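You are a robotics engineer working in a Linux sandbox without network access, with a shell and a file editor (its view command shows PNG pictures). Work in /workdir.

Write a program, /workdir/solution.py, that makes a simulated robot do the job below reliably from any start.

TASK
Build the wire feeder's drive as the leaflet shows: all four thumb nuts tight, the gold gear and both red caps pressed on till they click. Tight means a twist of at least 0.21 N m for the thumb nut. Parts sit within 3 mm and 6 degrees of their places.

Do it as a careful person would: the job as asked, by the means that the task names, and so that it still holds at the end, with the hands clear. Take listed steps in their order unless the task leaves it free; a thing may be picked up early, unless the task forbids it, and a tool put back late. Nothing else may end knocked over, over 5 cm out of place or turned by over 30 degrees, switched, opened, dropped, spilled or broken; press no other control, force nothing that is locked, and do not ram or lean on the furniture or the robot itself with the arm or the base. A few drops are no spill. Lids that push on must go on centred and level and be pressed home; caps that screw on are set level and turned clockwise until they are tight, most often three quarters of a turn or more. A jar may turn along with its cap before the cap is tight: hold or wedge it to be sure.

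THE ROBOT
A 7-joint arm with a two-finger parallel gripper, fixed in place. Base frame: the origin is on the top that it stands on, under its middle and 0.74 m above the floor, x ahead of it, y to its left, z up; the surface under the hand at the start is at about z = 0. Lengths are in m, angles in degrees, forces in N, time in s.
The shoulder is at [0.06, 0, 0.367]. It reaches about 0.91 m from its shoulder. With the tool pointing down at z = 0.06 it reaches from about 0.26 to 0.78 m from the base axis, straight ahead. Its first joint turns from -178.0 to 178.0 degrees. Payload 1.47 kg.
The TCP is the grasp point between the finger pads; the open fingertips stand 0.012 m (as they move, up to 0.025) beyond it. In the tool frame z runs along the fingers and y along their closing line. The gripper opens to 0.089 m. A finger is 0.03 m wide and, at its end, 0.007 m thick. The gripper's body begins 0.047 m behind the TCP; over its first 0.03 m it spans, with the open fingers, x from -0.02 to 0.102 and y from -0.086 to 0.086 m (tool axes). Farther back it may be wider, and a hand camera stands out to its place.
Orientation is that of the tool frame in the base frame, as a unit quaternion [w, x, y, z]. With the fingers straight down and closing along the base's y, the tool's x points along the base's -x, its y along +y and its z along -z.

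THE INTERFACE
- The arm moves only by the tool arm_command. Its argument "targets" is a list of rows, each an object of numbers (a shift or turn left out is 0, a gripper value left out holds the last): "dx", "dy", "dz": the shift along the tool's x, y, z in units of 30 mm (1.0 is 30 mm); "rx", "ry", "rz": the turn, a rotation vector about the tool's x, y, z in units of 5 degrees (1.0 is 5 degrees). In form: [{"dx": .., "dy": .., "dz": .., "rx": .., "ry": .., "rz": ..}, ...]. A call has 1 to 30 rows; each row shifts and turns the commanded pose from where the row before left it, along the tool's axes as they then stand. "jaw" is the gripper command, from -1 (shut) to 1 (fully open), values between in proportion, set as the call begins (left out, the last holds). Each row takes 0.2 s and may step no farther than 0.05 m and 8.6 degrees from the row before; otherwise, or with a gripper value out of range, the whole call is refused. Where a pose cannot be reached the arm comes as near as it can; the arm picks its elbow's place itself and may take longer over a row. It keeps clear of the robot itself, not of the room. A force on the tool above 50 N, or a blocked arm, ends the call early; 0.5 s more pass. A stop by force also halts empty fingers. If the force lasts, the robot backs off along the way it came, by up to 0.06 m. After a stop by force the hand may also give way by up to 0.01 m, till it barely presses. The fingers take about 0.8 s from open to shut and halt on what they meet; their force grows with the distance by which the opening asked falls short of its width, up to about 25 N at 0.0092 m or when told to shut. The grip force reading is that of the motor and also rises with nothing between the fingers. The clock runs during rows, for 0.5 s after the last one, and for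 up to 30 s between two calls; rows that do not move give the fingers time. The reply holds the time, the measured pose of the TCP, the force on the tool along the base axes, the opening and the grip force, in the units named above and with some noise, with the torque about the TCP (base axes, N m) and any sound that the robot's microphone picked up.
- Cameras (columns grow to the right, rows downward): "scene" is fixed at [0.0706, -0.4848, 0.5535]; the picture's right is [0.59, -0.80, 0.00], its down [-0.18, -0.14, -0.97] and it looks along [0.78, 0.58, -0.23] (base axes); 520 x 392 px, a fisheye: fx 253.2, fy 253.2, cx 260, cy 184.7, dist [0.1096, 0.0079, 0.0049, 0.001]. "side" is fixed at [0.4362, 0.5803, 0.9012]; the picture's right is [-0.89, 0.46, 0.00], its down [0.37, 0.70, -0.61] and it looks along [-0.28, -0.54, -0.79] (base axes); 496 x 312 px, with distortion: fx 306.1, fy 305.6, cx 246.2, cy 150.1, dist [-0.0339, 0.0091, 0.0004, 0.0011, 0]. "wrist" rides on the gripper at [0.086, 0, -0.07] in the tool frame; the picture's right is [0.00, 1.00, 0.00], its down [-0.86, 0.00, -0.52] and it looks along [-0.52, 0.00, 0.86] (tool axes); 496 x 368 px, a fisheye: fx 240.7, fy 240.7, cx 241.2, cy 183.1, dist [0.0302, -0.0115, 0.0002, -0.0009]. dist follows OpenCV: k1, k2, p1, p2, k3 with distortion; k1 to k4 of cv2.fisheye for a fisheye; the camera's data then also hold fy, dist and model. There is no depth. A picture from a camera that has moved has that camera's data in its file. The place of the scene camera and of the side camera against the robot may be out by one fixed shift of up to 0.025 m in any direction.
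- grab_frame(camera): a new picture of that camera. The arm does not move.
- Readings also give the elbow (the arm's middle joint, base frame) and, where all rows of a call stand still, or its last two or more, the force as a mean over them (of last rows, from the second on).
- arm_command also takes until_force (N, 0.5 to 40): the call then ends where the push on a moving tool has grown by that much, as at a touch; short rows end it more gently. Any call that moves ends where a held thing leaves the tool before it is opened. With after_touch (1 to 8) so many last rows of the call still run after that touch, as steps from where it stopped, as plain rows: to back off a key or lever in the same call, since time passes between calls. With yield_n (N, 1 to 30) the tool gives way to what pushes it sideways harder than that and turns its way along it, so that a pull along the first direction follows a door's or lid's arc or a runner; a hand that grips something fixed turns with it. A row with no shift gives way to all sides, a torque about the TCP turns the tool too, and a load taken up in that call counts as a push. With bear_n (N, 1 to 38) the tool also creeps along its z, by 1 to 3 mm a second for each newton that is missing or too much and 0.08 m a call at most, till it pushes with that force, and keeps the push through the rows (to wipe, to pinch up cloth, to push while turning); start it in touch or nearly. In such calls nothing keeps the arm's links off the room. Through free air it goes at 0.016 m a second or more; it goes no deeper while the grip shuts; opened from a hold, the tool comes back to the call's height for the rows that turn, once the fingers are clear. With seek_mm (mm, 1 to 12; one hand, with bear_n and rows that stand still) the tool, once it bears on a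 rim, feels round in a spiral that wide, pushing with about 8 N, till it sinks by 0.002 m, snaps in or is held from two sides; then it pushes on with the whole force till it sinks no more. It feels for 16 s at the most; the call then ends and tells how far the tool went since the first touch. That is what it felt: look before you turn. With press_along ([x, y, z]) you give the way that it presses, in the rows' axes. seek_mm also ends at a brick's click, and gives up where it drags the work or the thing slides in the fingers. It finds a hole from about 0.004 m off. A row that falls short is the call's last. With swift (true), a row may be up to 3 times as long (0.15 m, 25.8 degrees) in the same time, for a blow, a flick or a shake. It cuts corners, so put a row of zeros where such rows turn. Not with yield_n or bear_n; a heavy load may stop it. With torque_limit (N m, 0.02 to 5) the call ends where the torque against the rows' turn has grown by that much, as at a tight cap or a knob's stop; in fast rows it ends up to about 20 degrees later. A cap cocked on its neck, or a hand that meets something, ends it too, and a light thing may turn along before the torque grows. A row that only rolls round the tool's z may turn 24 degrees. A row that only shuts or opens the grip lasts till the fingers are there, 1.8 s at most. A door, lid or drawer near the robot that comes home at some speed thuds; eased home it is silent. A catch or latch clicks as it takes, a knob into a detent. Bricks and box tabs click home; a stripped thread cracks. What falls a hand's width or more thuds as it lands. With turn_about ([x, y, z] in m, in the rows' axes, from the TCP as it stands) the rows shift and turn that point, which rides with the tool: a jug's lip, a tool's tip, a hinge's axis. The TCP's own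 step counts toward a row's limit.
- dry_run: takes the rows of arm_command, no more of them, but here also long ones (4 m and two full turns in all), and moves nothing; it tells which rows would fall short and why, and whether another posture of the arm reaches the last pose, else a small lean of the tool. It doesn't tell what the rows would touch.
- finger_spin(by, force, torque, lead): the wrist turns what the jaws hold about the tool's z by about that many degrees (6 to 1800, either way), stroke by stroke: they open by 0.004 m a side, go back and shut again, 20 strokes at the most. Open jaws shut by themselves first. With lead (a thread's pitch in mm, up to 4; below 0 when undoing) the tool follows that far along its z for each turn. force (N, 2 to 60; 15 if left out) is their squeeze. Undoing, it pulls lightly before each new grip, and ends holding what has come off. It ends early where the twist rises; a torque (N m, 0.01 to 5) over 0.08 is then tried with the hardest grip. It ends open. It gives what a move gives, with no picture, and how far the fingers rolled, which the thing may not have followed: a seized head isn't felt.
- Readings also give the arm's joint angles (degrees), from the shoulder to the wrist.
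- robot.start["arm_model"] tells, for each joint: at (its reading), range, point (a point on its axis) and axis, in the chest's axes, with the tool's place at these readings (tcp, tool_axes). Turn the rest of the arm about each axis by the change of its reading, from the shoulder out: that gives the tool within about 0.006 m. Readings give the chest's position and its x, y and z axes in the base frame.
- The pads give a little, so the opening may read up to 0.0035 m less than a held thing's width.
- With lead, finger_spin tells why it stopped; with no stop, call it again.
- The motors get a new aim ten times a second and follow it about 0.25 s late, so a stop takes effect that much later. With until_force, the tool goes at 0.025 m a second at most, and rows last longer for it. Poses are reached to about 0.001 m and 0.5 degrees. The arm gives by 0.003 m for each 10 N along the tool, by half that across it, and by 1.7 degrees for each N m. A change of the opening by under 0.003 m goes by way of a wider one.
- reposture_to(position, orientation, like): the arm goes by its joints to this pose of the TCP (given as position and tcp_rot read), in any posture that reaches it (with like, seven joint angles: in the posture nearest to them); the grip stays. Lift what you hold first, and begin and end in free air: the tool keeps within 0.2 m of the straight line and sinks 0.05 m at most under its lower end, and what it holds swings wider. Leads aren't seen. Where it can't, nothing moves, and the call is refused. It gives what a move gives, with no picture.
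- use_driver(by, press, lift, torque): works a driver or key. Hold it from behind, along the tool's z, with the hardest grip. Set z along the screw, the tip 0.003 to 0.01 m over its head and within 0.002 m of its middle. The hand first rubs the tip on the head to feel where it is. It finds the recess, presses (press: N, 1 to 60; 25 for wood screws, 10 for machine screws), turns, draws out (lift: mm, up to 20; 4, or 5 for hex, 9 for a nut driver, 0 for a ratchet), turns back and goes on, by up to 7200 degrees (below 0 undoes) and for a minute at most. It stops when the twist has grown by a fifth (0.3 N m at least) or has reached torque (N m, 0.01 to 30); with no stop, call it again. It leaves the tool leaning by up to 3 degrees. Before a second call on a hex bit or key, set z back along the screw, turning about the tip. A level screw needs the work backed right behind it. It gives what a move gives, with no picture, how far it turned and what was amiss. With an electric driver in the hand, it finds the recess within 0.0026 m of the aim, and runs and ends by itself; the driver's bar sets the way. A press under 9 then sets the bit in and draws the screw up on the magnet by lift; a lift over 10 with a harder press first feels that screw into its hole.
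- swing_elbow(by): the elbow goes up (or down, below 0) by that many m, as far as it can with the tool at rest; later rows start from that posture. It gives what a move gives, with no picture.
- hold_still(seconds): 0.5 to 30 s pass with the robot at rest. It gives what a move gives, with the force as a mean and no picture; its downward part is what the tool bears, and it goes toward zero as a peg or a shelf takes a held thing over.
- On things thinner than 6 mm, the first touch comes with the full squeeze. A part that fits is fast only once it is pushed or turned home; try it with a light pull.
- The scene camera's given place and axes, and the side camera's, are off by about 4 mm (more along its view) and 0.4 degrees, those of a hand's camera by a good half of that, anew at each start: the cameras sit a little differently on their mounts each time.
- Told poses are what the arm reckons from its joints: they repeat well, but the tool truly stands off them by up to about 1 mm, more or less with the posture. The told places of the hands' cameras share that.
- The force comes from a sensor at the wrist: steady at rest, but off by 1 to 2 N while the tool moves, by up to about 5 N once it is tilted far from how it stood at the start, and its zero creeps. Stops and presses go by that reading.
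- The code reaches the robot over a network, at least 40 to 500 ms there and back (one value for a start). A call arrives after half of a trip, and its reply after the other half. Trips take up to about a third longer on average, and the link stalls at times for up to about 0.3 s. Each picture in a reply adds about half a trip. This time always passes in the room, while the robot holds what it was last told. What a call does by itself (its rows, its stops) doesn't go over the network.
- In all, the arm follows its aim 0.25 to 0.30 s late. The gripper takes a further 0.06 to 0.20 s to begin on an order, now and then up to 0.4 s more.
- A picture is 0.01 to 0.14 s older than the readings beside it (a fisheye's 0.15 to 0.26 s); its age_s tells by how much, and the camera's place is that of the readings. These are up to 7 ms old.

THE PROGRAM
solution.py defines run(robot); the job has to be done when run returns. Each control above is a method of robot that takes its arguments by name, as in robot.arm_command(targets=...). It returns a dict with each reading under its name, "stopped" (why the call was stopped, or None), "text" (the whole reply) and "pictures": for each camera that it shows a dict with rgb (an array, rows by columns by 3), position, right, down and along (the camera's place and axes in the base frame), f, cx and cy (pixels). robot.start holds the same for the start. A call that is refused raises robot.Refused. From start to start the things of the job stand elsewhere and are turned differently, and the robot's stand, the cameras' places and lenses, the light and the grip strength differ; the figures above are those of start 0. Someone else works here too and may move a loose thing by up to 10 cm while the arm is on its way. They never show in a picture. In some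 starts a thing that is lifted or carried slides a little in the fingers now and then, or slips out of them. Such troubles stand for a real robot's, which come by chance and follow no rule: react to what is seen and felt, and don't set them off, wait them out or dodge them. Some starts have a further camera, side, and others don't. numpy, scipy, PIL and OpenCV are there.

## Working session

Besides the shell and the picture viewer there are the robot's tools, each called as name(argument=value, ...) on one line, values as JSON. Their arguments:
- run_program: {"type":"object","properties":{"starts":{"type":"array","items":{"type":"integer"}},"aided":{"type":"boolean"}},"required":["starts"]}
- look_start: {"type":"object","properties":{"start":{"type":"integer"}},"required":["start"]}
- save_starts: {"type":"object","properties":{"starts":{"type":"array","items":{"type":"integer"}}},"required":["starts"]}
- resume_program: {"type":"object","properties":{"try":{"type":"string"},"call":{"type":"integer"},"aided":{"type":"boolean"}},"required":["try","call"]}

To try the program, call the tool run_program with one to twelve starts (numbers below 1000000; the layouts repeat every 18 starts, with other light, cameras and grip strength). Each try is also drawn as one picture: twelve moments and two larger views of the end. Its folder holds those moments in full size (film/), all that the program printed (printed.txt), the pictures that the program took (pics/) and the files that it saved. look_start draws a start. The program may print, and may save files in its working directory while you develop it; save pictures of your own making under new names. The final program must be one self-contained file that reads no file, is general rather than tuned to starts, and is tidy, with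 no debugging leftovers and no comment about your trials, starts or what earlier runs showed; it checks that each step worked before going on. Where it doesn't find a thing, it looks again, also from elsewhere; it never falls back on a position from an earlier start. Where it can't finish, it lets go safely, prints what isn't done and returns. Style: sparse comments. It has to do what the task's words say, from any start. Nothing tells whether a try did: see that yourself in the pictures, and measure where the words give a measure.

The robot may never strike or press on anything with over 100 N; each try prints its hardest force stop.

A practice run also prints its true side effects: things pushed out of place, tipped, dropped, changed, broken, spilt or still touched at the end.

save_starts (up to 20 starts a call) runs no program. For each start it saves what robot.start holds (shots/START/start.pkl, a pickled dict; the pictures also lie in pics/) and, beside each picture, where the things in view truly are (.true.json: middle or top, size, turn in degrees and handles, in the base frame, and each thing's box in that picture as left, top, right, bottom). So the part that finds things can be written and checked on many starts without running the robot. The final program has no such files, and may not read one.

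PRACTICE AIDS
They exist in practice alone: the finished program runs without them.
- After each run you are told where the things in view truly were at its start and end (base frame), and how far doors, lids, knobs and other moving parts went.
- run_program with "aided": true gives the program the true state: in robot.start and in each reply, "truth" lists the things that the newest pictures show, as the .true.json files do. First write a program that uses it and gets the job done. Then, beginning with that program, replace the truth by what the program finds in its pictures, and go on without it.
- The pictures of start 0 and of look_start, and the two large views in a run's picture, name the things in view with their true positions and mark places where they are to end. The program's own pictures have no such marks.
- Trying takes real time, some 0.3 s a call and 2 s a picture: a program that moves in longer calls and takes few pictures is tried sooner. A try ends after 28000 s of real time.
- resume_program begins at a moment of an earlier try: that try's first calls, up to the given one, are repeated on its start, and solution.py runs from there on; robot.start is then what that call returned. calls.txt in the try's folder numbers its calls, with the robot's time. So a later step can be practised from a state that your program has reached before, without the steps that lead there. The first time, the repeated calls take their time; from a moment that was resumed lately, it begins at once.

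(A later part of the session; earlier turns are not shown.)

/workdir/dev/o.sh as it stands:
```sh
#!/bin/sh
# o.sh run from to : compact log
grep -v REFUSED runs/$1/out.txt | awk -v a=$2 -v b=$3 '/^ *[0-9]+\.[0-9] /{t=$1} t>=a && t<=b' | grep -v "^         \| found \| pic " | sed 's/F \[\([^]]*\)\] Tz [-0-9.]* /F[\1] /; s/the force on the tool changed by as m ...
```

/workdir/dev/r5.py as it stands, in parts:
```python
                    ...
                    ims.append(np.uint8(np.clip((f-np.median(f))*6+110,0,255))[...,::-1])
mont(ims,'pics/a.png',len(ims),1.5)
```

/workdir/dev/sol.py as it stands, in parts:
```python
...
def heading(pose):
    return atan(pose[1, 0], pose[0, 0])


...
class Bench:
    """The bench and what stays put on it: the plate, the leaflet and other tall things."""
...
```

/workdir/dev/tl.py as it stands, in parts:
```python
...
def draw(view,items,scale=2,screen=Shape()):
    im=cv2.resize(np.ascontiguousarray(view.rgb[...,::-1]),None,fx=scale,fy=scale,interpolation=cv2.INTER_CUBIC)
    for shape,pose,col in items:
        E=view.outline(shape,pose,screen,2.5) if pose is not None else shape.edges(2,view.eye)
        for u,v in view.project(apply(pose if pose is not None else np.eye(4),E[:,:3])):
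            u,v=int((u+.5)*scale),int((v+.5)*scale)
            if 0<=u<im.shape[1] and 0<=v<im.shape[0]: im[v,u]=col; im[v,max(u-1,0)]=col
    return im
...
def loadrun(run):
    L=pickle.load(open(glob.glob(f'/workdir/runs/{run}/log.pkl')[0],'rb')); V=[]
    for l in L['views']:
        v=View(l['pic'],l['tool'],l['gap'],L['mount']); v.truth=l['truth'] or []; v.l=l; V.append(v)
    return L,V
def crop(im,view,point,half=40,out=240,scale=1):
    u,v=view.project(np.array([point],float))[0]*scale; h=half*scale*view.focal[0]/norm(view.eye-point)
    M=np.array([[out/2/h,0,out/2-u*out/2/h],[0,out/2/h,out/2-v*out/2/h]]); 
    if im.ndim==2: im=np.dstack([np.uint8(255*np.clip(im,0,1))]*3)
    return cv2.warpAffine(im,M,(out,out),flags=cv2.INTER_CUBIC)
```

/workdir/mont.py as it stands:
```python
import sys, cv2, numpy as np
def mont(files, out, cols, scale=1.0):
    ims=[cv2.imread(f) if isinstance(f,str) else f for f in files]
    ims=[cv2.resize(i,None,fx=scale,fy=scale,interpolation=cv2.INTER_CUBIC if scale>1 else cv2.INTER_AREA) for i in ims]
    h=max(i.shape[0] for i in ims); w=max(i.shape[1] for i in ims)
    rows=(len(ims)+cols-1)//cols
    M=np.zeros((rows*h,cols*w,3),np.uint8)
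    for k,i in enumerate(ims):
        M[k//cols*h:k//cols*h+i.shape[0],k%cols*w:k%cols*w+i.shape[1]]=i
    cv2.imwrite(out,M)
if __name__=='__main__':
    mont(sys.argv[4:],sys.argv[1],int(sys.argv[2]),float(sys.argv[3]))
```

```bash
cd /workdir; for r in 2 6 10 13; do echo "== $r"; grep -h "stress\|DROP\|RESULT\|TROUBLE\| grip \|REFUSED" runs/023_start$r/out.txt | sed 's/  */ /g; s/, /,/g' | cut -c1-150 | uniq -f1 | grep -v "dev: lost"; done | head -230
```

```text
== 2
 73.5 ===== stress outlet guide
 83.2 grip 0.0s outlet guide [ 314.3 -311.2 19.8] yaw -166 lean 0 sc 0.75+0.08 ([-50.0,404.0,47.0,-116.0,0.0,0.0],1.2,'')
 89.8 grip 0.0s outlet guide [ 313. -311. 19.8] yaw -169 lean 0 sc 0.76+0.10 ([-50.0,404.0,47.0,-119.0,0.0,0.0],1.2,'')
 112.3 DROP outlet guide [460. 280. 0.]
 252.0 grip 0.1s outlet guide [447.2 568. 18. ] yaw 90 lean 90 sc 0.69+0.05 ([55.0,682.0,31.0,-146.0,17.0,-25.0],12.2,'slanted')
 288.9 grip 0.0s outlet guide [441.4 419.3 19.8] yaw -128 lean 0 sc 0.70+0.08 ([48.0,573.0,47.0,4.0,-0.0,-0.0],0.0,'')
 294.2 grip 0.0s outlet guide [440.9 419.4 19.8] yaw -131 lean 0 sc 0.75+0.10 ([48.0,573.0,47.0,1.0,-0.0,-0.0],0.0,'')
 303.7 RESULT outlet guide True 191 s pic 45
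 310.6 ===== stress thumb nut
 313.6 grip 0.0s thumb nut [514.8 40.6 8.5] yaw -0 lean 0 sc 0.77+0.08 ([5.0,457.0,28.0,5.0,-0.0,-0.0],0.0,'')
 319.1 grip 0.0s thumb nut [515.1 40.5 8.5] yaw -0 lean 0 sc 0.79+0.10 ([5.0,457.0,28.0,5.0,-0.0,-0.0],0.0,'')
 336.3 DROP thumb nut [ 20. -360. 0.]
 342.0 grip 0.0s thumb nut [ 18.6 -373.5 8.5] yaw -0 lean 0 sc 0.79+0.09 ([-96.0,376.0,28.0,-4.0,-0.0,0.0],0.0,'')
 345.9 grip 0.0s thumb nut [ 18.6 -373.5 8.5] yaw -0 lean 0 sc 0.82+0.10 ([-96.0,376.0,28.0,-4.0,-0.0,0.0],0.0,'')
 354.7 RESULT thumb nut True 18 s pic 50
 361.8 ===== stress pressure arm
 364.8 grip 0.0s pressure arm [ 356.4 -142.4 19. ] yaw 70 lean 0 sc 0.71+0.06 ([-29.0,332.0,29.0,-81.0,-0.0,0.0],0.8,'')
 370.2 grip 0.0s pressure arm [ 356. -142.4 19. ] yaw 70 lean 0 sc 0.71+0.08 ([-29.0,331.0,29.0,-81.0,-0.0,0.0],0.8,'')
 388.3 DROP pressure arm [ 180. -440. 0.]
 392.3 grip 0.0s pressure arm [ 194.8 -497.1 19. ] yaw 100 lean 0 sc 0.73+0.09 ([-75.0,537.0,29.0,-5.0,-0.0,0.0],0.1,'')
 396.5 grip 0.0s pressure arm [ 194.6 -497.9 19. ] yaw 99 lean 0 sc 0.72+0.10 ([-75.0,538.0,29.0,-5.0,-0.0,0.0],0.1,'')
 405.4 RESULT pressure arm True 17 s pic 55
 412.8 ===== stress inlet guide
 425.0 grip 0.0s inlet guide [622.3 154.9 19.8] yaw -64 lean 0 sc 0.75+0.08 ([16.0,582.0,47.0,-80.0,-0.0,0.0],0.8,'')
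 430.6 grip 0.0s inlet guide [622.6 153.8 19.8] yaw -63 lean 0 sc 0.78+0.10 ([16.0,582.0,47.0,-78.0,-0.0,0.0],0.8,'')
 447.6 DROP inlet guide [300. 300. 0.]
 457.7 grip 0.2s inlet guide [294.6 201.9 18. ] yaw 78 lean 90 sc 0.71+0.03 ([40.0,303.0,29.0,-142.0,9.0,-12.0],20.4,'slanted')
 466.1 grip 0.1s inlet guide [294. 199.9 13.2] yaw -103 lean 68 sc 0.65+0.00 ([39.0,300.0,31.0,38.0,18.0,-24.0],7.5,'slanted')
 494.2 grip 0.0s inlet guide [434.6 248.9 19.8] yaw 34 lean 0 sc 0.79+0.09 ([34.0,444.0,47.0,0.0,-0.0,-0.0],0.0,'')
 498.4 grip 0.0s inlet guide [435.4 249.3 19.8] yaw 34 lean 0 sc 0.75+0.10 ([34.0,445.0,47.0,1.0,-0.0,-0.0],0.0,'')
 507.1 RESULT inlet guide True 60 s pic 64
 514.3 ===== stress roll gear
 517.2 grip 0.0s roll gear [531.1 216.2 14. ] yaw -0 lean 0 sc 0.65+0.09 ([25.0,518.0,43.0,-5.0,-0.0,0.0],0.0,'')
 521.8 grip 0.0s roll gear [531.7 216.9 14. ] yaw -0 lean 0 sc 0.67+0.10 ([25.0,519.0,43.0,-5.0,-0.0,0.0],0.0,'')
 537.5 DROP roll gear [320. 320. 0.]
 542.9 grip 0.4s roll gear [365.1 395.1 14. ] yaw 5 lean 180 sc 0.67+0.10 ([53.0,489.0,31.0,-11.0,-10.0,-49.0],36.3,'slanted')
 549.6 grip 0.2s roll gear [366. 395.9 14. ] yaw -0 lean 180 sc 0.77+0.10 ([52.0,490.0,31.0,2.0,2.0,-50.0],36.2,'slanted')
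 572.3 grip 0.2s roll gear [359.8 345.6 19.7] yaw -73 lean 90 sc 0.65+0.08 ([50.0,452.0,30.0,147.0,-16.0,-25.0],16.3,'slanted')
 610.3 grip 0.0s roll gear [343.6 316.8 14. ] yaw -0 lean 0 sc 0.66+0.08 ([48.0,425.0,43.0,2.0,-0.0,-0.0],0.0,'')
 614.8 grip 0.0s roll gear [344.3 316.5 14. ] yaw -0 lean 0 sc 0.68+0.10 ([48.0,425.0,43.0,2.0,-0.0,-0.0],0.0,'')
 623.7 RESULT roll gear True 86 s pic 72
 630.8 ===== stress middle guide
 633.8 grip 0.0s middle guide [515.1 134.5 19.8] yaw 57 lean 0 sc 0.76+0.07 ([16.0,475.0,47.0,40.0,-0.0,-0.0],0.4,'')
 639.3 grip 0.0s middle guide [515.1 134.8 19.8] yaw 49 lean 0 sc 0.79+0.10 ([17.0,475.0,47.0,32.0,-0.0,-0.0],0.3,'')
 657.8 DROP middle guide [520. 320. 0.]
 684.3 grip 0.3s middle guide [658.8 314.4 7. ] yaw -28 lean 90 sc 0.68+0.10 ([29.0,679.0,35.0,36.0,-22.0,3.0],23.5,'slanted')
 689.9 TROUBLE the middle guide isn't where it was
 695.0 grip 0.0s middle guide [652.4 302.4 19.8] yaw 153 lean 0 sc 0.44+0.03 ([27.0,665.0,47.0,-54.0,-0.0,0.0],0.5,'')
 700.3 grip 0.1s middle guide [659.2 313.4 7. ] yaw -27 lean 90 sc 0.55+0.00 ([27.0,665.0,31.0,-144.0,18.0,-24.0],13.0,'slanted')
 735.5 grip 0.0s middle guide [520.5 338.8 19.8] yaw 36 lean 0 sc 0.75+0.08 ([36.0,572.0,47.0,-1.0,-0.0,0.0],0.0,'')
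 740.4 grip 0.0s middle guide [520.4 338.8 19.8] yaw 37 lean 0 sc 0.78+0.10 ([36.0,572.0,47.0,0.0,-0.0,-0.0],0.0,'')
 749.3 RESULT middle guide True 92 s pic 90
== 6
 61.1 ===== stress middle guide
 61.1 grip 0.0s middle guide [692.8 290.8 19.8] yaw 148 lean 0 sc 0.75+0.02 ([25.0,696.0,47.0,123.0,0.0,-0.0],1.2,'')
 73.5 grip 0.0s middle guide [693.6 291. 19.8] yaw 141 lean 0 sc 0.83+0.10 ([25.0,697.0,47.0,116.0,0.0,-0.0],1.2,'')
 91.5 DROP middle guide [560. 360. 0.]
 110.8 grip 0.1s middle guide [617.8 378.2 7. ] yaw -81 lean 90 sc 0.82+0.10 ([35.0,662.0,31.0,154.0,-13.0,-27.0],13.1,'slanted')
 138.9 grip 0.0s middle guide [501.1 380.4 19.8] yaw 133 lean 0 sc 0.78+0.08 ([41.0,583.0,47.0,-88.0,-0.0,0.0],0.9,'')
 143.8 grip 0.0s middle guide [501.1 380.8 19.8] yaw 131 lean 0 sc 0.78+0.10 ([41.0,583.0,47.0,90.0,-0.0,-0.0],0.9,'')
 154.7 TROUBLE the middle guide slipped out of the fingers
 159.1 grip 0.0s middle guide [499.9 381. 19.8] yaw 132 lean 0 sc 0.76+0.08 ([41.0,582.0,47.0,-89.0,-0.0,0.0],0.9,'')
 164.4 grip 0.0s middle guide [499.6 381.2 19.8] yaw 132 lean 0 sc 0.79+0.10 ([41.0,582.0,47.0,-89.0,-0.0,0.0],0.9,'')
 171.5 RESULT middle guide True 80 s pic 27
 179.6 ===== stress thumb nut
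 182.0 grip 0.0s thumb nut [542. 231.4 8.5] yaw -0 lean 0 sc 0.77+0.06 ([26.0,535.0,28.0,4.0,-0.0,-0.0],0.0,'')
 185.6 grip 0.0s thumb nut [541.9 231.3 8.5] yaw 0 lean 0 sc 0.84+0.10 ([26.0,535.0,28.0,4.0,-0.0,-0.0],0.0,'')
 200.1 DROP thumb nut [ 380. -400. 0.]
 204.2 RESULT thumb nut False 4 s pic 30
 204.2 ===== stress outlet guide
 207.9 grip 0.0s outlet guide [ 149.1 -255.9 19.7] yaw -158 lean 0 sc 0.75+0.08 ([-70.0,271.0,47.0,-88.0,-0.0,0.0],0.9,'')
 212.8 grip 0.0s outlet guide [ 148.8 -254.9 19.7] yaw -157 lean 0 sc 0.75+0.10 ([-70.0,270.0,47.0,-88.0,-0.0,0.0],0.9,'')
 233.0 DROP outlet guide [420. 380. 0.]
 240.9 grip 0.1s outlet guide [493. 365.1 18. ] yaw -15 lean 90 sc 0.73+0.04 ([41.0,563.0,31.0,124.0,-25.0,-17.0],12.0,'slanted')
 273.9 grip 0.0s outlet guide [439.1 379.9 19.8] yaw 134 lean 0 sc 0.76+0.08 ([44.0,537.0,47.0,89.0,-0.0,-0.0],0.9,'')
 278.7 grip 0.0s outlet guide [438.9 380.5 19.8] yaw 132 lean 0 sc 0.73+0.10 ([44.0,537.0,47.0,87.0,-0.0,-0.0],0.9,'')
 286.1 RESULT outlet guide True 53 s pic 38
 294.1 ===== stress drive gear
 296.6 grip 1.2s drive gear [573.2 520.5 12. ] yaw 0 lean 0 sc 0.77+0.08 ([45.0,733.0,28.0,9.0,2.0,-15.0],8.7,'slanted')
 301.5 grip 1.1s drive gear [573.9 520.2 12. ] yaw -0 lean 0 sc 0.79+0.10 ([45.0,733.0,28.0,9.0,2.0,-15.0],8.7,'slanted')
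 318.7 grip 0.0s drive gear [341.5 399.8 12. ] yaw -0 lean 0 sc 0.74+0.05 ([55.0,489.0,39.0,-5.0,-0.0,0.0],0.0,'')
 322.1 grip 0.0s drive gear [341.9 400. 12. ] yaw -0 lean 0 sc 0.72+0.10 ([55.0,489.0,39.0,-5.0,-0.0,0.0],0.0,'')
 335.5 DROP drive gear [360. 380. 0.]
 340.4 grip 0.4s drive gear [330. 304.5 12. ] yaw -0 lean 180 sc 0.70+0.06 ([48.0,395.0,28.0,6.0,5.0,-50.0],36.3,'slanted')
 351.6 grip 0.5s drive gear [330. 305. 12.] yaw 0 lean 180 sc 0.77+0.10 ([48.0,395.0,28.0,6.0,5.0,-50.0],36.3,'slanted')
 370.4 grip 0.7s drive gear [282.7 297.9 19.7] yaw -36 lean 90 sc 0.70+0.08 ([53.0,363.0,30.0,-179.0,1.0,-30.0],19.4,'slanted')
 405.8 grip 0.0s drive gear [281.2 298.8 12. ] yaw -0 lean 0 sc 0.73+0.05 ([53.0,372.0,39.0,-3.0,-0.0,0.0],0.0,'')
 409.0 grip 0.0s drive gear [281.1 299.2 12. ] yaw -0 lean 0 sc 0.73+0.10 ([54.0,372.0,39.0,-4.0,-0.0,0.0],0.0,'')
 416.3 RESULT drive gear True 81 s pic 48
 421.6 ===== stress pressure arm
 424.1 grip 0.1s pressure arm [207. -74.3 19. ] yaw 16 lean 0 sc 0.65+0.04 ([-22.0,182.0,29.0,38.0,-9.0,12.0],3.0,'slanted')
 435.9 grip 0.1s pressure arm [203.2 -75.4 19. ] yaw 16 lean 0 sc 0.55+0.10 ([-23.0,179.0,29.0,38.0,-9.0,12.0],3.4,'slanted')
 454.0 grip 0.6s pressure arm [730.1 413.6 19. ] yaw -25 lean 0 sc 0.69+0.10 ([33.0,764.0,35.0,-55.0,-4.0,-21.0],8.1,'slanted')
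 470.2 grip 0.6s pressure arm [730.8 414.4 19. ] yaw -25 lean 0 sc 0.80+0.10 ([33.0,766.0,35.0,-56.0,-4.0,-21.0],8.5,'slanted')
 487.6 grip 0.0s pressure arm [563.1 314.7 19. ] yaw 32 lean 0 sc 0.76+0.07 ([32.0,571.0,29.0,0.0,-0.0,-0.0],0.0,'')
 492.2 grip 0.0s pressure arm [563.7 314.4 19. ] yaw 32 lean 0 sc 0.76+0.10 ([32.0,572.0,29.0,-0.0,-0.0,0.0],0.0,'')
 505.2 DROP pressure arm [580. 300. 0.]
 508.4 grip 0.1s pressure arm [639.8 390.2 19. ] yaw -111 lean 0 sc 0.75+0.08 ([34.0,702.0,26.0,35.0,-0.0,-0.0],3.5,'slanted')
 512.8 grip 0.1s pressure arm [640.5 389.1 19. ] yaw -111 lean 0 sc 0.75+0.10 ([34.0,702.0,26.0,35.0,-0.0,-0.0],4.4,'slanted')
 528.4 grip 0.0s pressure arm [560.5 319.8 19. ] yaw -147 lean 0 sc 0.72+0.07 ([33.0,616.0,29.0,0.0,-0.0,-0.0],0.0,'')
 532.4 grip 0.0s pressure arm [560.9 319.7 19. ] yaw -148 lean 0 sc 0.75+0.10 ([33.0,616.0,29.0,-0.0,-0.0,0.0],0.0,'')
 539.8 RESULT pressure arm True 35 s pic 59
 545.4 ===== stress red cap
 547.9 grip 0.0s red cap [381.9 292.4 7.7] yaw 0 lean 0 sc 0.75+0.04 ([42.0,435.0,28.0,-2.0,-0.0,0.0],0.0,'')
 552.1 grip 0.0s red cap [381.2 291.9 7.7] yaw -0 lean 0 sc 0.85+0.10 ([42.0,434.0,28.0,-2.0,-0.0,0.0],0.0,'')
 567.3 DROP red cap [ 280. -480. 0.]
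 572.2 grip 0.0s red cap [ 287.5 -502.1 8.8] yaw 48 lean 90 sc 0.81+0.00 ([-65.0,558.0,31.0,23.0,-12.0,28.0],18.5,'slanted')
 574.8 TROUBLE the arm fell short of its aim
 577.6 grip 0.1s red cap [ 287.4 -502. 8.8] yaw 48 lean 90 sc 0.81+0.02 ([-65.0,559.0,29.0,24.0,-6.0,14.0],18.5,'slanted')
 580.3 TROUBLE the arm fell short of its aim
 583.0 grip 0.4s red cap [ 287.8 -502. 8.8] yaw 49 lean 90 sc 0.81+0.03 ([-66.0,565.0,34.0,23.0,9.0,20.0],23.9,'slanted')
 586.1 TROUBLE the arm fell short of its aim
 589.5 grip 0.5s red cap [ 287.8 -502. 8.8] yaw 49 lean 90 sc 0.81+0.03 ([-64.0,555.0,35.0,28.0,-27.0,20.0],23.9,'slanted')
 592.5 TROUBLE the arm fell short of its aim
 595.2 grip 0.5s red cap [ 287.6 -502.1 8.8] yaw 48 lean 90 sc 0.80+0.03 None
 595.2 TROUBLE the red cap can't be gripped where it lies
 598.6 grip 0.5s red cap [ 287.7 -502.2 8.8] yaw 48 lean 90 sc 0.82+0.03 None
 598.6 TROUBLE the red cap can't be gripped where it lies
 602.0 grip 0.5s red cap [ 287.6 -502.1 8.8] yaw 49 lean 90 sc 0.81+0.03 None
 602.0 TROUBLE the red cap can't be gripped where it lies
 602.0 RESULT red cap False 35 s pic 68
== 10
 66.9 ===== stress roll gear
 66.9 grip 0.0s roll gear [ 288.9 -290.7 14. ] yaw -0 lean 0 sc 0.67+0.02 ([-52.0,370.0,43.0,2.0,-0.0,-0.0],0.0,'')
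 75.2 grip 0.0s roll gear [ 288.8 -291.1 14. ] yaw -0 lean 0 sc 0.72+0.10 ([-52.0,370.0,43.0,2.0,-0.0,-0.0],0.0,'')
 89.3 DROP roll gear [ 240. -560. 0.]
 92.9 grip 0.0s roll gear [ 242.8 -573.3 14. ] yaw 0 lean 0 sc 0.69+0.08 ([-72.0,602.0,43.0,2.0,-0.0,-0.0],0.0,'')
 96.5 grip 0.0s roll gear [ 242.9 -573.7 14. ] yaw 0 lean 0 sc 0.66+0.10 ([-72.0,602.0,43.0,2.0,-0.0,-0.0],0.0,'')
 104.7 RESULT roll gear True 15 s pic 15
 111.1 ===== stress middle guide
 114.1 grip 0.0s middle guide [523.2 111. 19.8] yaw 103 lean 0 sc 0.72+0.03 ([13.0,476.0,47.0,89.0,-0.0,-0.0],0.9,'')
 122.0 grip 0.0s middle guide [523.4 111.2 19.8] yaw 103 lean 0 sc 0.76+0.10 ([13.0,477.0,47.0,89.0,-0.0,-0.0],0.9,'')
 135.5 DROP middle guide [360. 340. 0.]
 168.6 grip 0.1s middle guide [461.1 253.3 7. ] yaw -117 lean 90 sc 0.64+0.10 ([31.0,481.0,31.0,-58.0,25.0,16.0],13.2,'slanted')
 192.5 grip 0.0s middle guide [398.1 239.9 19.8] yaw 34 lean 0 sc 0.77+0.08 ([35.0,415.0,47.0,-1.0,-0.0,0.0],0.0,'')
 196.5 grip 0.0s middle guide [397.6 239.7 19.8] yaw 35 lean 0 sc 0.78+0.10 ([35.0,414.0,47.0,0.0,-0.0,-0.0],0.0,'')
 204.6 RESULT middle guide True 69 s pic 30
 211.0 ===== stress pressure arm
 214.3 grip 0.0s pressure arm [470.4 -65.9 19. ] yaw 154 lean 0 sc 0.73+0.03 ([-10.0,437.0,29.0,-16.0,-0.0,0.0],0.2,'')
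 219.5 grip 0.0s pressure arm [470.4 -66.1 19. ] yaw 154 lean 0 sc 0.75+0.06 ([-10.0,437.0,29.0,-16.0,-0.0,0.0],0.2,'')
 238.2 DROP pressure arm [ 200. -460. 0.]
 241.5 grip 0.1s pressure arm [ 279.9 -538.8 10. ] yaw -80 lean 90 sc 0.76+0.01 ([-69.0,580.0,26.0,-12.0,-0.0,0.0],26.1,'slanted')
 246.2 grip 0.1s pressure arm [ 279.3 -539.3 10. ] yaw -80 lean 90 sc 0.73+0.00 ([-69.0,580.0,26.0,-11.0,-0.0,0.0],26.1,'slanted')
 263.6 grip 0.1s pressure arm [ 226.8 -497.5 10. ] yaw -40 lean 90 sc 0.77+0.05 ([-72.0,525.0,24.0,-58.0,34.0,21.0],13.9,'slanted')
 286.5 grip 0.0s pressure arm [ 198.4 -478.6 19. ] yaw 16 lean 0 sc 0.79+0.08 ([-76.0,499.0,29.0,-88.0,-0.0,0.0],0.9,'')
 292.5 grip 0.0s pressure arm [ 197.9 -479.1 19. ] yaw 16 lean 0 sc 0.75+0.10 ([-76.0,499.0,29.0,-88.0,-0.0,0.0],0.9,'')
 300.9 RESULT pressure arm True 63 s pic 38
 309.8 ===== stress thumb nut
 312.6 grip 0.0s thumb nut [412.2 92. 8.5] yaw -0 lean 0 sc 0.75+0.05 ([15.0,364.0,28.0,-5.0,-0.0,0.0],0.0,'')
 319.8 grip 0.0s thumb nut [411.9 92.1 8.5] yaw 0 lean 0 sc 0.83+0.10 ([15.0,364.0,28.0,-5.0,-0.0,0.0],0.0,'')
 336.0 DROP thumb nut [ -60. -360. 0.]
 340.7 grip 0.0s thumb nut [ -45.3 -419.6 8.5] yaw -0 lean 0 sc 0.78+0.09 ([-104.0,433.0,28.0,4.0,-0.0,-0.0],0.0,'')
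 344.4 grip 0.0s thumb nut [ -44.9 -418.1 8.5] yaw -0 lean 0 sc 0.70+0.10 ([-104.0,431.0,28.0,4.0,-0.0,-0.0],0.0,'')
 352.8 RESULT thumb nut True 17 s pic 43
 359.5 ===== stress red cap
 362.3 grip 0.0s red cap [ 186.7 -385.4 7.7] yaw -0 lean 0 sc 0.78+0.06 ([-72.0,406.0,28.0,2.0,-0.0,-0.0],0.0,'')
 366.6 grip 0.0s red cap [ 186.4 -385.4 7.7] yaw 0 lean 0 sc 0.84+0.10 ([-72.0,406.0,28.0,2.0,-0.0,-0.0],0.0,'')
 387.3 DROP red cap [600. 300. 0.]
 392.1 grip 0.0s red cap [545.4 297.4 7.7] yaw 0 lean 0 sc 0.76+0.03 ([31.0,569.0,28.0,9.0,-0.0,-0.0],0.4,'')
 395.8 grip 0.0s red cap [544.9 297.5 8.8] yaw -151 lean 90 sc 0.68+0.01 ([32.0,569.0,31.0,87.0,-30.0,2.0],19.1,'slanted')
 404.1 TROUBLE the fingers didn't get the red cap
 409.2 grip 0.0s red cap [545.3 297.4 7.7] yaw 0 lean 0 sc 0.76+0.02 ([32.0,569.0,28.0,9.0,-0.0,-0.0],0.1,'')
 413.7 grip 0.0s red cap [545.1 297.4 8.8] yaw -151 lean 90 sc 0.71+0.01 ([32.0,569.0,29.0,87.0,-15.0,1.0],19.2,'slanted')
 422.6 TROUBLE the fingers didn't get the red cap
 427.4 grip 0.0s red cap [545.2 296.5 7.7] yaw 0 lean 0 sc 0.79+0.02 ([31.0,569.0,28.0,-1.0,-0.0,0.0],0.0,'')
 431.2 grip 0.0s red cap [545.1 297. 7.7] yaw 0 lean 0 sc 0.75+0.07 ([31.0,569.0,28.0,-1.0,-0.0,0.0],0.0,'')
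 439.5 TROUBLE the fingers didn't get the red cap
 442.4 grip 0.0s red cap [544. 297. 7.7] yaw 0 lean 0 sc 0.79+0.08 ([32.0,568.0,28.0,18.0,-0.0,-0.0],0.2,'')
 446.1 grip 0.0s red cap [545.1 297. 7.7] yaw 0 lean 0 sc 0.74+0.05 ([31.0,569.0,28.0,19.0,-0.0,-0.0],0.2,'')
 454.7 TROUBLE the fingers didn't get the red cap
 457.7 grip 0.1s red cap [540.9 295.4 7.7] yaw 0 lean 0 sc 0.76+0.05 ([32.0,564.0,28.0,-172.0,0.0,0.0],1.7,'')
 466.1 grip 0.0s red cap [518.4 277.4 7.7] yaw 0 lean 0 sc 0.80+0.10 ([31.0,536.0,28.0,39.0,-0.0,-0.0],4.0,'')
 473.1 grip 0.0s red cap [517.9 277.2 7.7] yaw 0 lean 0 sc 0.68+0.10 ([31.0,535.0,28.0,39.0,-0.0,-0.0],6.0,'')
 481.4 RESULT red cap True 94 s pic 57
 488.3 ===== stress outlet guide
 501.6 grip 0.2s outlet guide [ 13.5 -206.5 19.8] yaw -140 lean 0 sc 0.64+0.08 ([-102.0,207.0,47.0,-38.0,-0.0,0.0],2.7,'')
 516.9 grip 0.0s outlet guide [ 12.8 -207. 19.7] yaw -141 lean 0 sc 0.80+0.10 ([-102.0,208.0,47.0,-39.0,-0.0,0.0],2.7,'')
 530.9 REFUSED reposture_to it found no way there; nothing moved {'position': [0.08991547553613499,-0.4491574897042101,0.20561804359304414],'orientati
 544.9 DROP outlet guide [-100. -360. 0.]
 567.7 grip 0.1s outlet guide [ -96.7 -489.6 7. ] yaw -88 lean 90 sc 0.71+0.08 ([-108.0,510.0,30.0,-69.0,37.0,14.0],13.0,'slanted')
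 603.1 grip 0.0s outlet guide [-116.1 -334.2 19.8] yaw 30 lean 0 sc 0.74+0.08 ([-118.0,383.0,47.0,-32.0,-0.0,0.0],0.3,'')
 607.4 grip 0.0s outlet guide [-116.2 -334.5 19.8] yaw 31 lean 0 sc 0.80+0.10 ([-118.0,383.0,47.0,-30.0,-0.0,0.0],0.3,'')
 615.7 RESULT outlet guide True 71 s pic 66
== 13
 61.0 ===== stress thumb nut
 61.0 grip 0.0s thumb nut [497.3 -79.9 8.5] yaw -0 lean 0 sc 0.74+0.03 ([-10.0,445.0,28.0,0.0,-0.0,-0.0],0.0,'')
 71.3 TROUBLE the thumb nut isn't where it was
 75.1 grip 0.0s thumb nut [ 470.6 -171.2 8.5] yaw -0 lean 0 sc 0.76+0.07 ([-23.0,445.0,28.0,43.0,-0.0,-0.0],0.5,'')
 78.5 grip 0.0s thumb nut [ 470.9 -171.4 8.5] yaw 0 lean 0 sc 0.81+0.10 ([-23.0,445.0,28.0,43.0,-0.0,-0.0],0.6,'')
 95.0 REFUSED reposture_to it found no way there; nothing moved {'position': [0.3216425505478436,-0.40871429686391103,0.20733031266610555],'orientatio
 106.3 DROP thumb nut [ 100. -320. 0.]
 109.9 grip 0.0s thumb nut [ 102.1 -340.9 8.5] yaw -0 lean 0 sc 0.81+0.09 ([-83.0,344.0,28.0,3.0,-0.0,-0.0],0.0,'')
 113.0 grip 0.0s thumb nut [ 102.3 -341.5 8.5] yaw -0 lean 0 sc 0.83+0.10 ([-83.0,344.0,28.0,-37.0,-0.0,0.0],0.0,'')
 129.5 RESULT thumb nut True 23 s pic 17
 135.7 ===== stress outlet guide
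 142.1 grip 0.1s outlet guide [ 217.6 -155.4 19.7] yaw -143 lean 0 sc 0.73+0.07 ([-43.0,222.0,47.0,80.0,-0.0,-0.0],0.8,'')
 153.8 grip 0.0s outlet guide [ 216.9 -155.6 19.7] yaw -147 lean 0 sc 0.68+0.10 ([-43.0,222.0,47.0,76.0,-0.0,-0.0],0.4,'')
 163.9 REFUSED reposture_to it found no way there; nothing moved {'position': [0.24666275707232144,-0.40242154555486526,0.20512194709050177],'orientat
 163.9 REFUSED reposture_to it found no way there; nothing moved {'position': [0.26577330459505527,-0.4269811499393526,0.20527232903162196],'orientati
 175.8 DROP outlet guide [ 120. -520. 0.]
 183.2 grip 0.6s outlet guide [ 203.9 -573.2 7. ] yaw -6 lean 90 sc 0.69+0.07 ([-76.0,583.0,29.0,-20.0,5.0,14.0],19.8,'slanted')
 187.5 grip 0.6s outlet guide [ 203.7 -573.8 7. ] yaw -7 lean 90 sc 0.74+0.10 ([-76.0,583.0,29.0,-21.0,5.0,14.0],19.8,'slanted')
 213.6 grip 0.1s outlet guide [ 214.8 -549.3 7. ] yaw 117 lean 90 sc 0.75+0.08 ([-74.0,576.0,30.0,101.0,-39.0,-7.0],13.3,'slanted')
 225.2 TROUBLE the outlet guide slipped out of the fingers
 234.9 grip 0.1s outlet guide [ 228.9 -560. 7. ] yaw 109 lean 90 sc 0.73+0.08 ([-73.0,591.0,30.0,92.0,-40.0,-2.0],13.2,'slanted')
 261.2 grip 0.0s outlet guide [ 263.5 -537.3 19.8] yaw 27 lean 0 sc 0.75+0.07 ([-70.0,575.0,47.0,-84.0,-0.0,0.0],0.8,'')
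 266.3 grip 0.0s outlet guide [ 263. -537.9 19.8] yaw 26 lean 0 sc 0.78+0.10 ([-70.0,576.0,47.0,-84.0,-0.0,0.0],0.8,'')
 273.8 RESULT outlet guide True 98 s pic 31
 281.4 ===== stress roll gear
 284.1 grip 0.1s roll gear [648.6 323.7 14. ] yaw -0 lean 0 sc 0.58+0.02 ([29.0,672.0,43.0,1.0,-0.0,-0.0],0.0,'')
 293.6 grip 0.0s roll gear [648.6 324.3 14. ] yaw -0 lean 0 sc 0.64+0.10 ([29.0,672.0,43.0,1.0,-0.0,-0.0],0.0,'')
 308.9 REFUSED reposture_to it found no way there; nothing moved {'position': [0.4463117367215992,0.29413459572822565,0.2073024737953756],'orientation
 319.5 DROP roll gear [320. 220. 0.]
 325.5 grip 0.0s roll gear [210.7 140.2 14. ] yaw 0 lean 0 sc 0.57+0.05 ([43.0,206.0,43.0,-23.0,-0.0,0.0],0.6,'')
 329.6 grip 0.0s roll gear [210.4 140.1 14. ] yaw -0 lean 0 sc 0.66+0.10 ([43.0,206.0,43.0,-23.0,-0.0,0.0],0.6,'')
 336.4 TROUBLE the roll gear slipped out of the fingers
 339.2 grip 0.0s roll gear [216.7 125.6 14. ] yaw -0 lean 0 sc 0.58+0.07 ([39.0,201.0,43.0,51.0,-0.0,-0.0],0.2,'')
 343.1 grip 0.0s roll gear [216.6 125.7 14. ] yaw -0 lean 0 sc 0.59+0.10 ([39.0,201.0,43.0,51.0,-0.0,-0.0],0.2,'')
 350.5 RESULT roll gear True 31 s pic 38
 357.1 ===== stress middle guide
 359.6 grip 0.0s middle guide [565.1 -35.4 19.8] yaw 52 lean 0 sc 0.76+0.09 ([-4.0,506.0,47.0,56.0,-0.0,-0.0],0.2,'')
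 371.9 grip 0.0s middle guide [565.2 -36.6 19.8] yaw 55 lean 0 sc 0.75+0.10 ([-4.0,507.0,47.0,59.0,-0.0,-0.0],0.6,'')
 387.5 DROP middle guide [ 180. -340. 0.]
 405.9 grip 0.1s middle guide [ 152.5 -268.5 10. ] yaw 109 lean 90 sc 0.70+0.10 ([-71.0,301.0,30.0,-0.0,0.0,40.0],10.3,'slanted')
 431.1 grip 0.0s middle guide [ 200.4 -340.2 19.8] yaw 174 lean 0 sc 0.80+0.08 ([-68.0,368.0,47.0,62.0,-0.0,-0.0],0.6,'')
 436.2 grip 0.0s middle guide [ 199.8 -340.9 19.8] yaw 173 lean 0 sc 0.74+0.10 ([-68.0,369.0,47.0,61.0,-0.0,-0.0],0.6,'')
 443.6 RESULT middle guide True 56 s pic 53
 450.6 ===== stress inlet guide
 453.1 grip 0.0s inlet guide [509.7 18.5 19.8] yaw 40 lean 0 sc 0.77+0.10 ([2.0,445.0,47.0,38.0,-0.0,-0.0],0.4,'')
```

```bash
cd /workdir && dev/o.sh 023_start6 567 587; dev/o.sh 023_start10 392 482 | grep -v "^[ 0-9.]* grip"; cat > dev/s1.py <<'E'
from tl import *
# s1.py run x y first last : crops round a point
L,V=loadrun(sys.argv[1]); p=np.array([float(sys.argv[2]),float(sys.argv[3]),8]); ims=[]
half=float(sys.argv[6]) if len(sys.argv)>6 else 40
for i in range(int(sys.argv[4]),int(sys.argv[5])+1):
    im=crop(np.ascontiguousarray(V[i].rgb[...,::-1]),V[i],p,half,240); cv2.putText(im,str(i),(3,15),0,0.5,(255,255,255)); ims.append(im)
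mont(ims,'pics/a.png',5)
E
python3 dev/s1.py 023_start10 545 297 46 55; cp pics/a.png pics/b.png; python3 dev/s1.py 023_start10 -45 -419 41 44
```

```text
 567.3 #345 arm 3 rz0 [ 279.4 -479.3 122.5] F[0.9,-1.1,-1.2] gap 88.7/0.0 [-66,37,0,144,0,-51,-90] 
 567.3 DROP red cap [ 280. -480. 0.]
 571.0 #346 arm 15 rz90 {'jaw': 1.0} [ 282.8 -488.4 190. ] F[0.7,-1.1,-0.6] gap 88.7/0.1 [-40,21,-26,118,15,37,-11] 
 572.2 grip 0.0s red cap [ 287.5 -502.1 8.8] yaw 48 lean 90 sc 0.81+0.00 ([-65.0,558.0,31.0,23.0,-12.0,28.0],18.5,'slanted')
 574.8 #349 arm 7 rz-24 {'jaw': -0.33} [ 297.3 -510.3 135.9] F[-0.4,1.4,-0.1] gap 38.4/0.3 [-46,45,-22,85,10,68,-18] row 6: the force on the tool passed its limit at 
 574.8 TROUBLE the arm fell short of its aim
 576.6 #350 arm 5 rz16 {'jaw': 1.0} [ 291.1 -511.3 190.2] F[0.7,-1.3,-0.7] gap 88.4/0.1 [-42,24,-25,116,17,34,-12] 
 577.6 grip 0.1s red cap [ 287.4 -502. 8.8] yaw 48 lean 90 sc 0.81+0.02 ([-65.0,559.0,29.0,24.0,-6.0,14.0],18.5,'slanted')
 580.3 #353 arm 6 rz-24 {'jaw': -0.33} [ 302.2 -514.9 120.9] F[0.0,-0.8,-0.3] gap 29.6/0.1 [-47,43,-20,92,11,57,-24] row 6: the force on the tool passed its limit at 
 580.3 TROUBLE the arm fell short of its aim
 581.9 #354 arm 5 rz20 {'jaw': 1.0} [ 290.9 -511.5 191.5] F[0.7,-1.2,-0.4] gap 88.7/0.1 [-42,24,-25,115,17,35,-12] 
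 583.0 grip 0.4s red cap [ 287.8 -502. 8.8] yaw 49 lean 90 sc 0.81+0.03 ([-66.0,565.0,34.0,23.0,9.0,20.0],23.9,'slanted')
 586.1 #357 arm 7 rz-22 {'jaw': -0.33} [ 289. -529.3 128.2] F[0.4,-1.0,0.2] gap 29.6/0.0 [-56,45,-17,85,19,65,-30] row 6: the force on the tool passed its limit at 
 586.1 TROUBLE the arm fell short of its aim
 394.6 #237 arm 4 rz-11 {'jaw': -0.37} [544.9 298.2 79.4] F[-0.2,0.3,0.2] gap 28.3/0.1 [-5,51,42,101,-45,47,20] 
 400.0 #240 arm 13 rz-79 {'jaw': -0.33} [529.4 325. 74. ] F[-0.6,-0.4,-0.2] gap 29.2/0.1 [15,56,39,90,-66,72,-37] 
 402.9 #241 arm 5 rz-0 {'until_force': 5} [540.2 306.3 35.7] F[-0.1,0.1,0.6] gap 29.2/0.1 [15,59,36,90,-69,68,-36] row 5: touch 
 404.1 #242 arm 2 rz0 [528.3 327.8 79.5] F[-0.3,-0.1,-0.3] gap 29.2/0.0 [16,55,38,90,-65,72,-37] 
 404.1 TROUBLE the fingers didn't get the red cap
 407.8 #243 arm 14 rz90 {'jaw': 1.0} [554.4 302.1 190.8] F[-0.1,0.0,-0.1] gap 88.3/0.1 [-12,33,47,112,-39,38,26] 
 412.5 #246 arm 4 rz-8 {'jaw': -0.33} [545. 298. 79.4] F[-0.4,-0.1,0.0] gap 29.2/0.2 [-4,50,40,101,-44,46,18] 
 418.4 #249 arm 12 rz-79 {'jaw': -0.33} [535. 316.2 76.2] F[-0.7,-0.1,0.5] gap 29.2/0.1 [3,54,44,97,-61,60,-44] 
 421.4 #250 arm 5 rz-0 {'until_force': 5} [541.3 306.2 34. ] F[0.0,-0.6,-0.3] gap 29.2/0.1 [4,58,40,95,-64,56,-43] row 5: touch 
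 422.6 #251 arm 2 rz0 [533.9 317.3 83. ] F[-0.5,-0.2,0.0] gap 29.2/0.1 [3,52,43,97,-59,59,-45] 
 422.6 TROUBLE the fingers didn't get the red cap
 426.2 #252 arm 14 rz89 {'jaw': 1.0} [553.7 302.8 191. ] F[0.0,0.0,-0.1] gap 88.8/0.1 [-11,32,46,112,-37,37,25] 
 429.9 #255 arm 4 rz2 {'jaw': -0.32} [545.7 296.9 78.1] F[-0.4,0.1,0.6] gap 29.9/0.0 [-1,48,36,102,-40,44,26] 
 432.9 #258 arm 1 rz0 {'jaw': -0.32} [545.1 296.5 78.8] F[-0.4,-0.2,-0.2] gap 29.9/0.1 [-1,48,36,102,-40,43,26] 
 435.6 #259 arm 6 rz0 {'until_force': 5} [545.1 297. 28.1] F[0.1,-0.4,0.1] gap 29.9/0.0 [2,54,33,100,-44,40,29] 
 437.0 #260 arm 1 rz0 {'jaw': -1.0} [545. 296.9 29.5] F[-1.3,-0.4,2.6] gap 15.2/21.2 [2,54,33,100,-44,40,29] 
 438.3 #261 arm 1 rz0 {'jaw': -0.32} [545.1 296.9 28.5] F[-0.4,0.1,-0.4] gap 30.4/0.1 [2,54,33,100,-44,40,29] 
 439.5 #262 arm 2 rz-0 [544.7 296.4 78.3] F[-0.1,-0.3,-0.1] gap 30.4/0.0 [-1,48,36,102,-40,44,26] 
 439.5 TROUBLE the fingers didn't get the red cap
 441.1 #263 arm 4 rz-1 {'jaw': 1.0} [554.4 302.6 191.1] F[-0.1,-0.3,-0.3] gap 88.3/0.1 [-10,32,45,112,-37,38,25] 
 444.9 #266 arm 4 rz-19 {'jaw': -0.32} [545.4 296.9 77.8] F[0.0,0.0,0.2] gap 29.9/0.1 [-4,50,40,101,-44,46,8] 
 447.8 #269 arm 1 rz0 {'jaw': -0.32} [544.9 296.9 79.4] F[0.1,0.1,-0.1] gap 29.9/0.1 [-4,50,40,102,-44,46,9] 
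 450.6 #270 arm 6 rz0 {'until_force': 5} [545.4 297.1 28.4] F[-0.2,0.1,0.0] gap 29.9/0.0 [-1,56,36,99,-47,41,10] 
 452.0 #271 arm 1 rz0 {'jaw': -1.0} [544.1 297. 28.6] F[-0.1,-0.1,0.0] gap 15.2/20.2 [-1,55,36,99,-47,41,10] 
 453.4 #272 arm 1 rz0 {'jaw': -0.32} [544.1 297. 28.5] F[0.1,0.0,0.1] gap 30.4/0.1 [-1,56,36,99,-47,41,10] 
 454.7 #273 arm 2 rz-0 [543.8 296.5 78.5] F[-0.3,-0.3,0.0] gap 30.4/0.1 [-4,50,41,102,-44,45,9] 
 454.7 TROUBLE the fingers didn't get the red cap
 456.4 #274 arm 4 rz19 {'jaw': 1.0} [552.5 302.4 190.6] F[-0.4,-0.3,0.1] gap 88.8/0.0 [-10,32,45,112,-36,37,24] 
 464.9 #277 arm 27 rz-188 {'jaw': -0.32} [540.7 294.8 78. ] F[-0.3,0.0,-0.2] gap 29.9/0.0 [-18,64,60,101,-66,59,-151] 
 471.8 #280 arm 21 rz150 {'jaw': -0.47} [518.5 277.9 78. ] F[-0.2,0.0,-0.4] gap 23.9/0.0 [-9,48,44,109,-48,44,-7] 
 474.8 #283 arm 1 rz-0 {'jaw': -0.48} [518.3 277.6 78.4] F[-0.4,-0.5,-0.2] gap 23.9/0.0 [-10,48,44,110,-48,43,-8] 
 477.6 #284 arm 5 rz0 {'until_force': 5} [518.1 277.1 28.4] F[-0.3,-0.1,0.0] gap 23.9/0.0 [-6,53,39,107,-52,39,-6] 
 478.8 #285 arm 1 rz0 {'jaw': -1.0} [518. 276.9 28.3] F[-0.4,-0.2,-0.1] gap 17.9/20.6 [-6,53,39,107,-52,39,-6] 
 480.1 #286 arm 2 rz0 [517.4 277.1 88.2] F[-0.3,0.1,-0.3] gap 17.9/21.0 [-10,46,44,110,-46,44,-9] 
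 481.4 load [0. 0.]
```

View /workdir/pics/b.png

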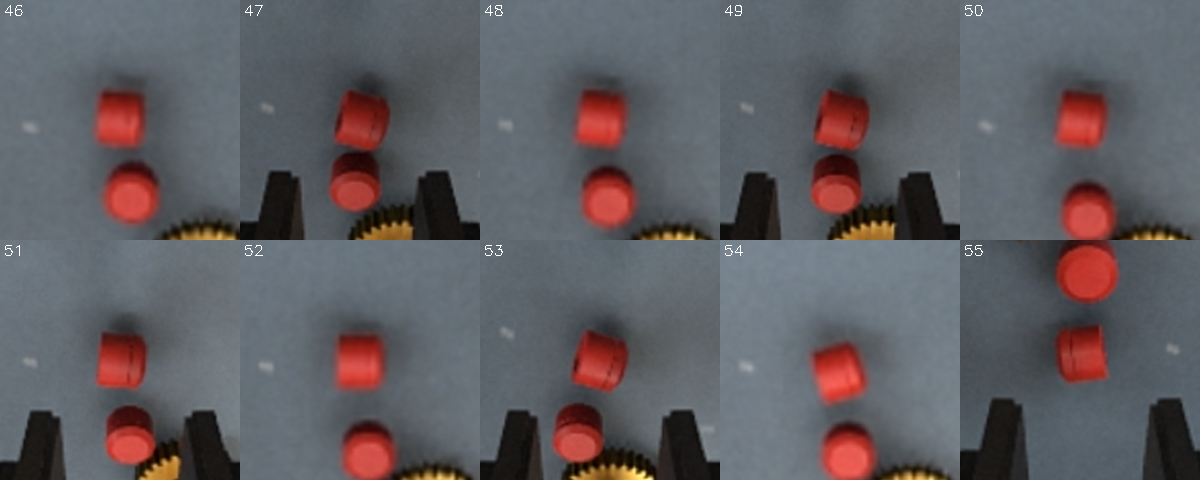

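View /workdir/pics/a.png

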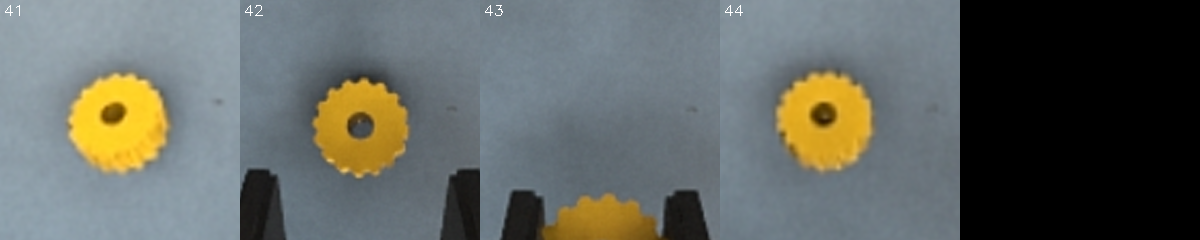

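```bash
cd /workdir && cat > dev/s2.py <<'E'
from tl import *
L,V=loadrun(sys.argv[1]); b=Bench(V[:9]); print('leaflet',b.leaflet[:3,3],heading(b.leaflet),b.leaflet_support,[(s[0][:3,3],s[1]) for s in b.tall.solids[2:]])
ims=[draw(V[int(i)],[(b.tall,None,(0,255,0))],1) for i in sys.argv[2:]]
mont(ims,'pics/a.png',3)
E
OPENBLAS_NUM_THREADS=1 python3 dev/s2.py 023_start6 0 1 2 62 63 64
```

```text
leaflet [575.59 -55.9    0.  ] -130.55952130623632 0.7185134920406323 [(array([885., 240.,  30.]), array([90.89, 90.89, 30.  ])), (array([885., 240., 110.]), array([76.89, 76.89, 50.  ])), (array([910., 265.,  30.]), array([85.94, 85.94, 30.  ])), (array([910., 265., 110.]), array([71.94, 71.94, 50.  ])), (array([880., 200.,  30.]), array([75.92, 75.92, 30.  ])), (array([880., 200., 110.]), array([61.92, 61.92, 50.  ]))]
```

View /workdir/pics/a.png

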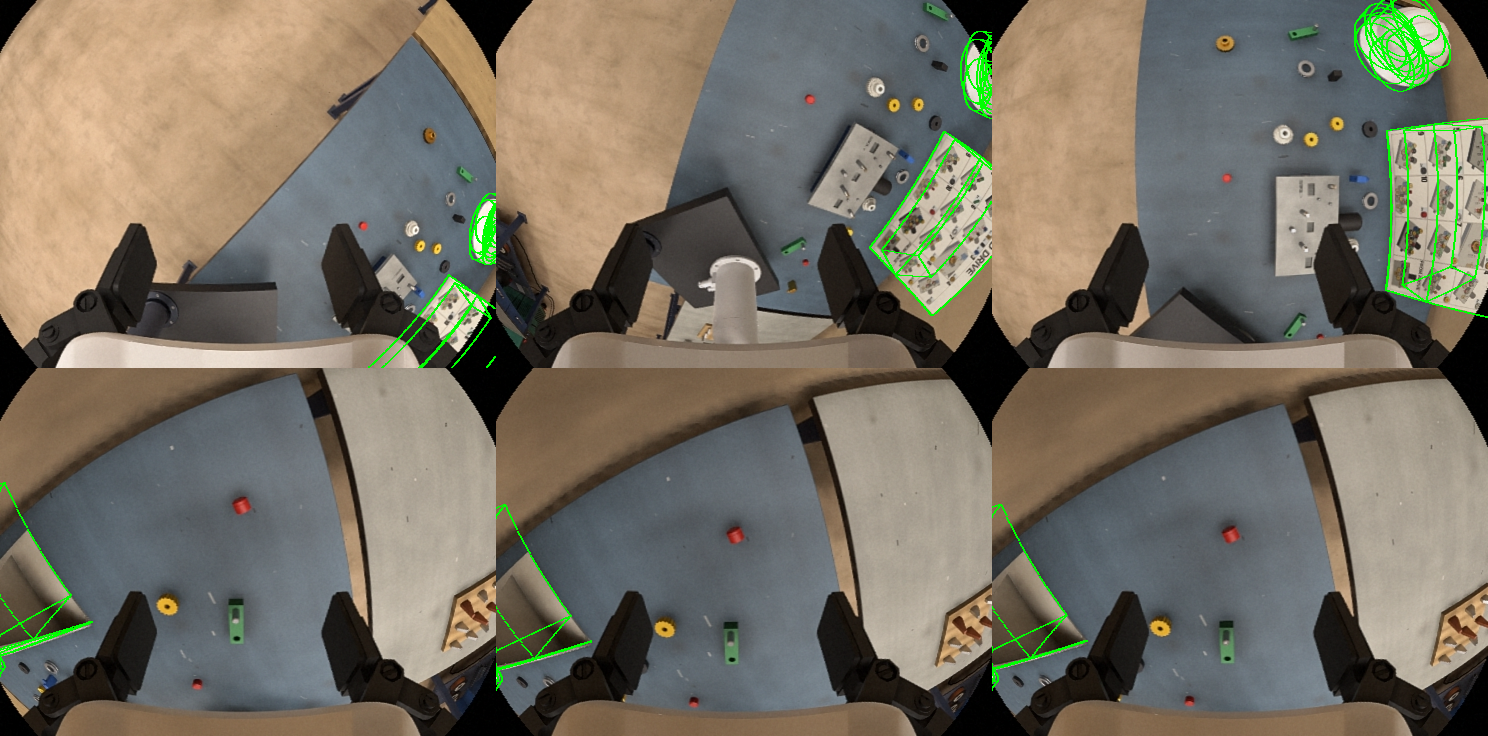

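```bash
cd /workdir && grep -n "^ *34[89]\b\|^ *353\b" runs/023_start6/calls.txt | cut -c1-400; ls runs/023_start6 runs/023_start6/film; grep -i "force\|hard" runs/023_start6/printed.txt | head
```

```text
348:348 572.3 s grab_frame
349:349 574.8 s arm_command
353:353 580.3 s arm_command
runs/023_start6:
calls.txt
film
film.png
log.pkl
out.txt
pics
printed.txt
solution.py

runs/023_start6/film:
00_0s.png
01_24s.png
02_54s.png
03_89s.png
04_116s.png
05_150s.png
06_187s.png
07_240s.png
08_300s.png
09_398s.png
10_497s.png
11_602s.png
```

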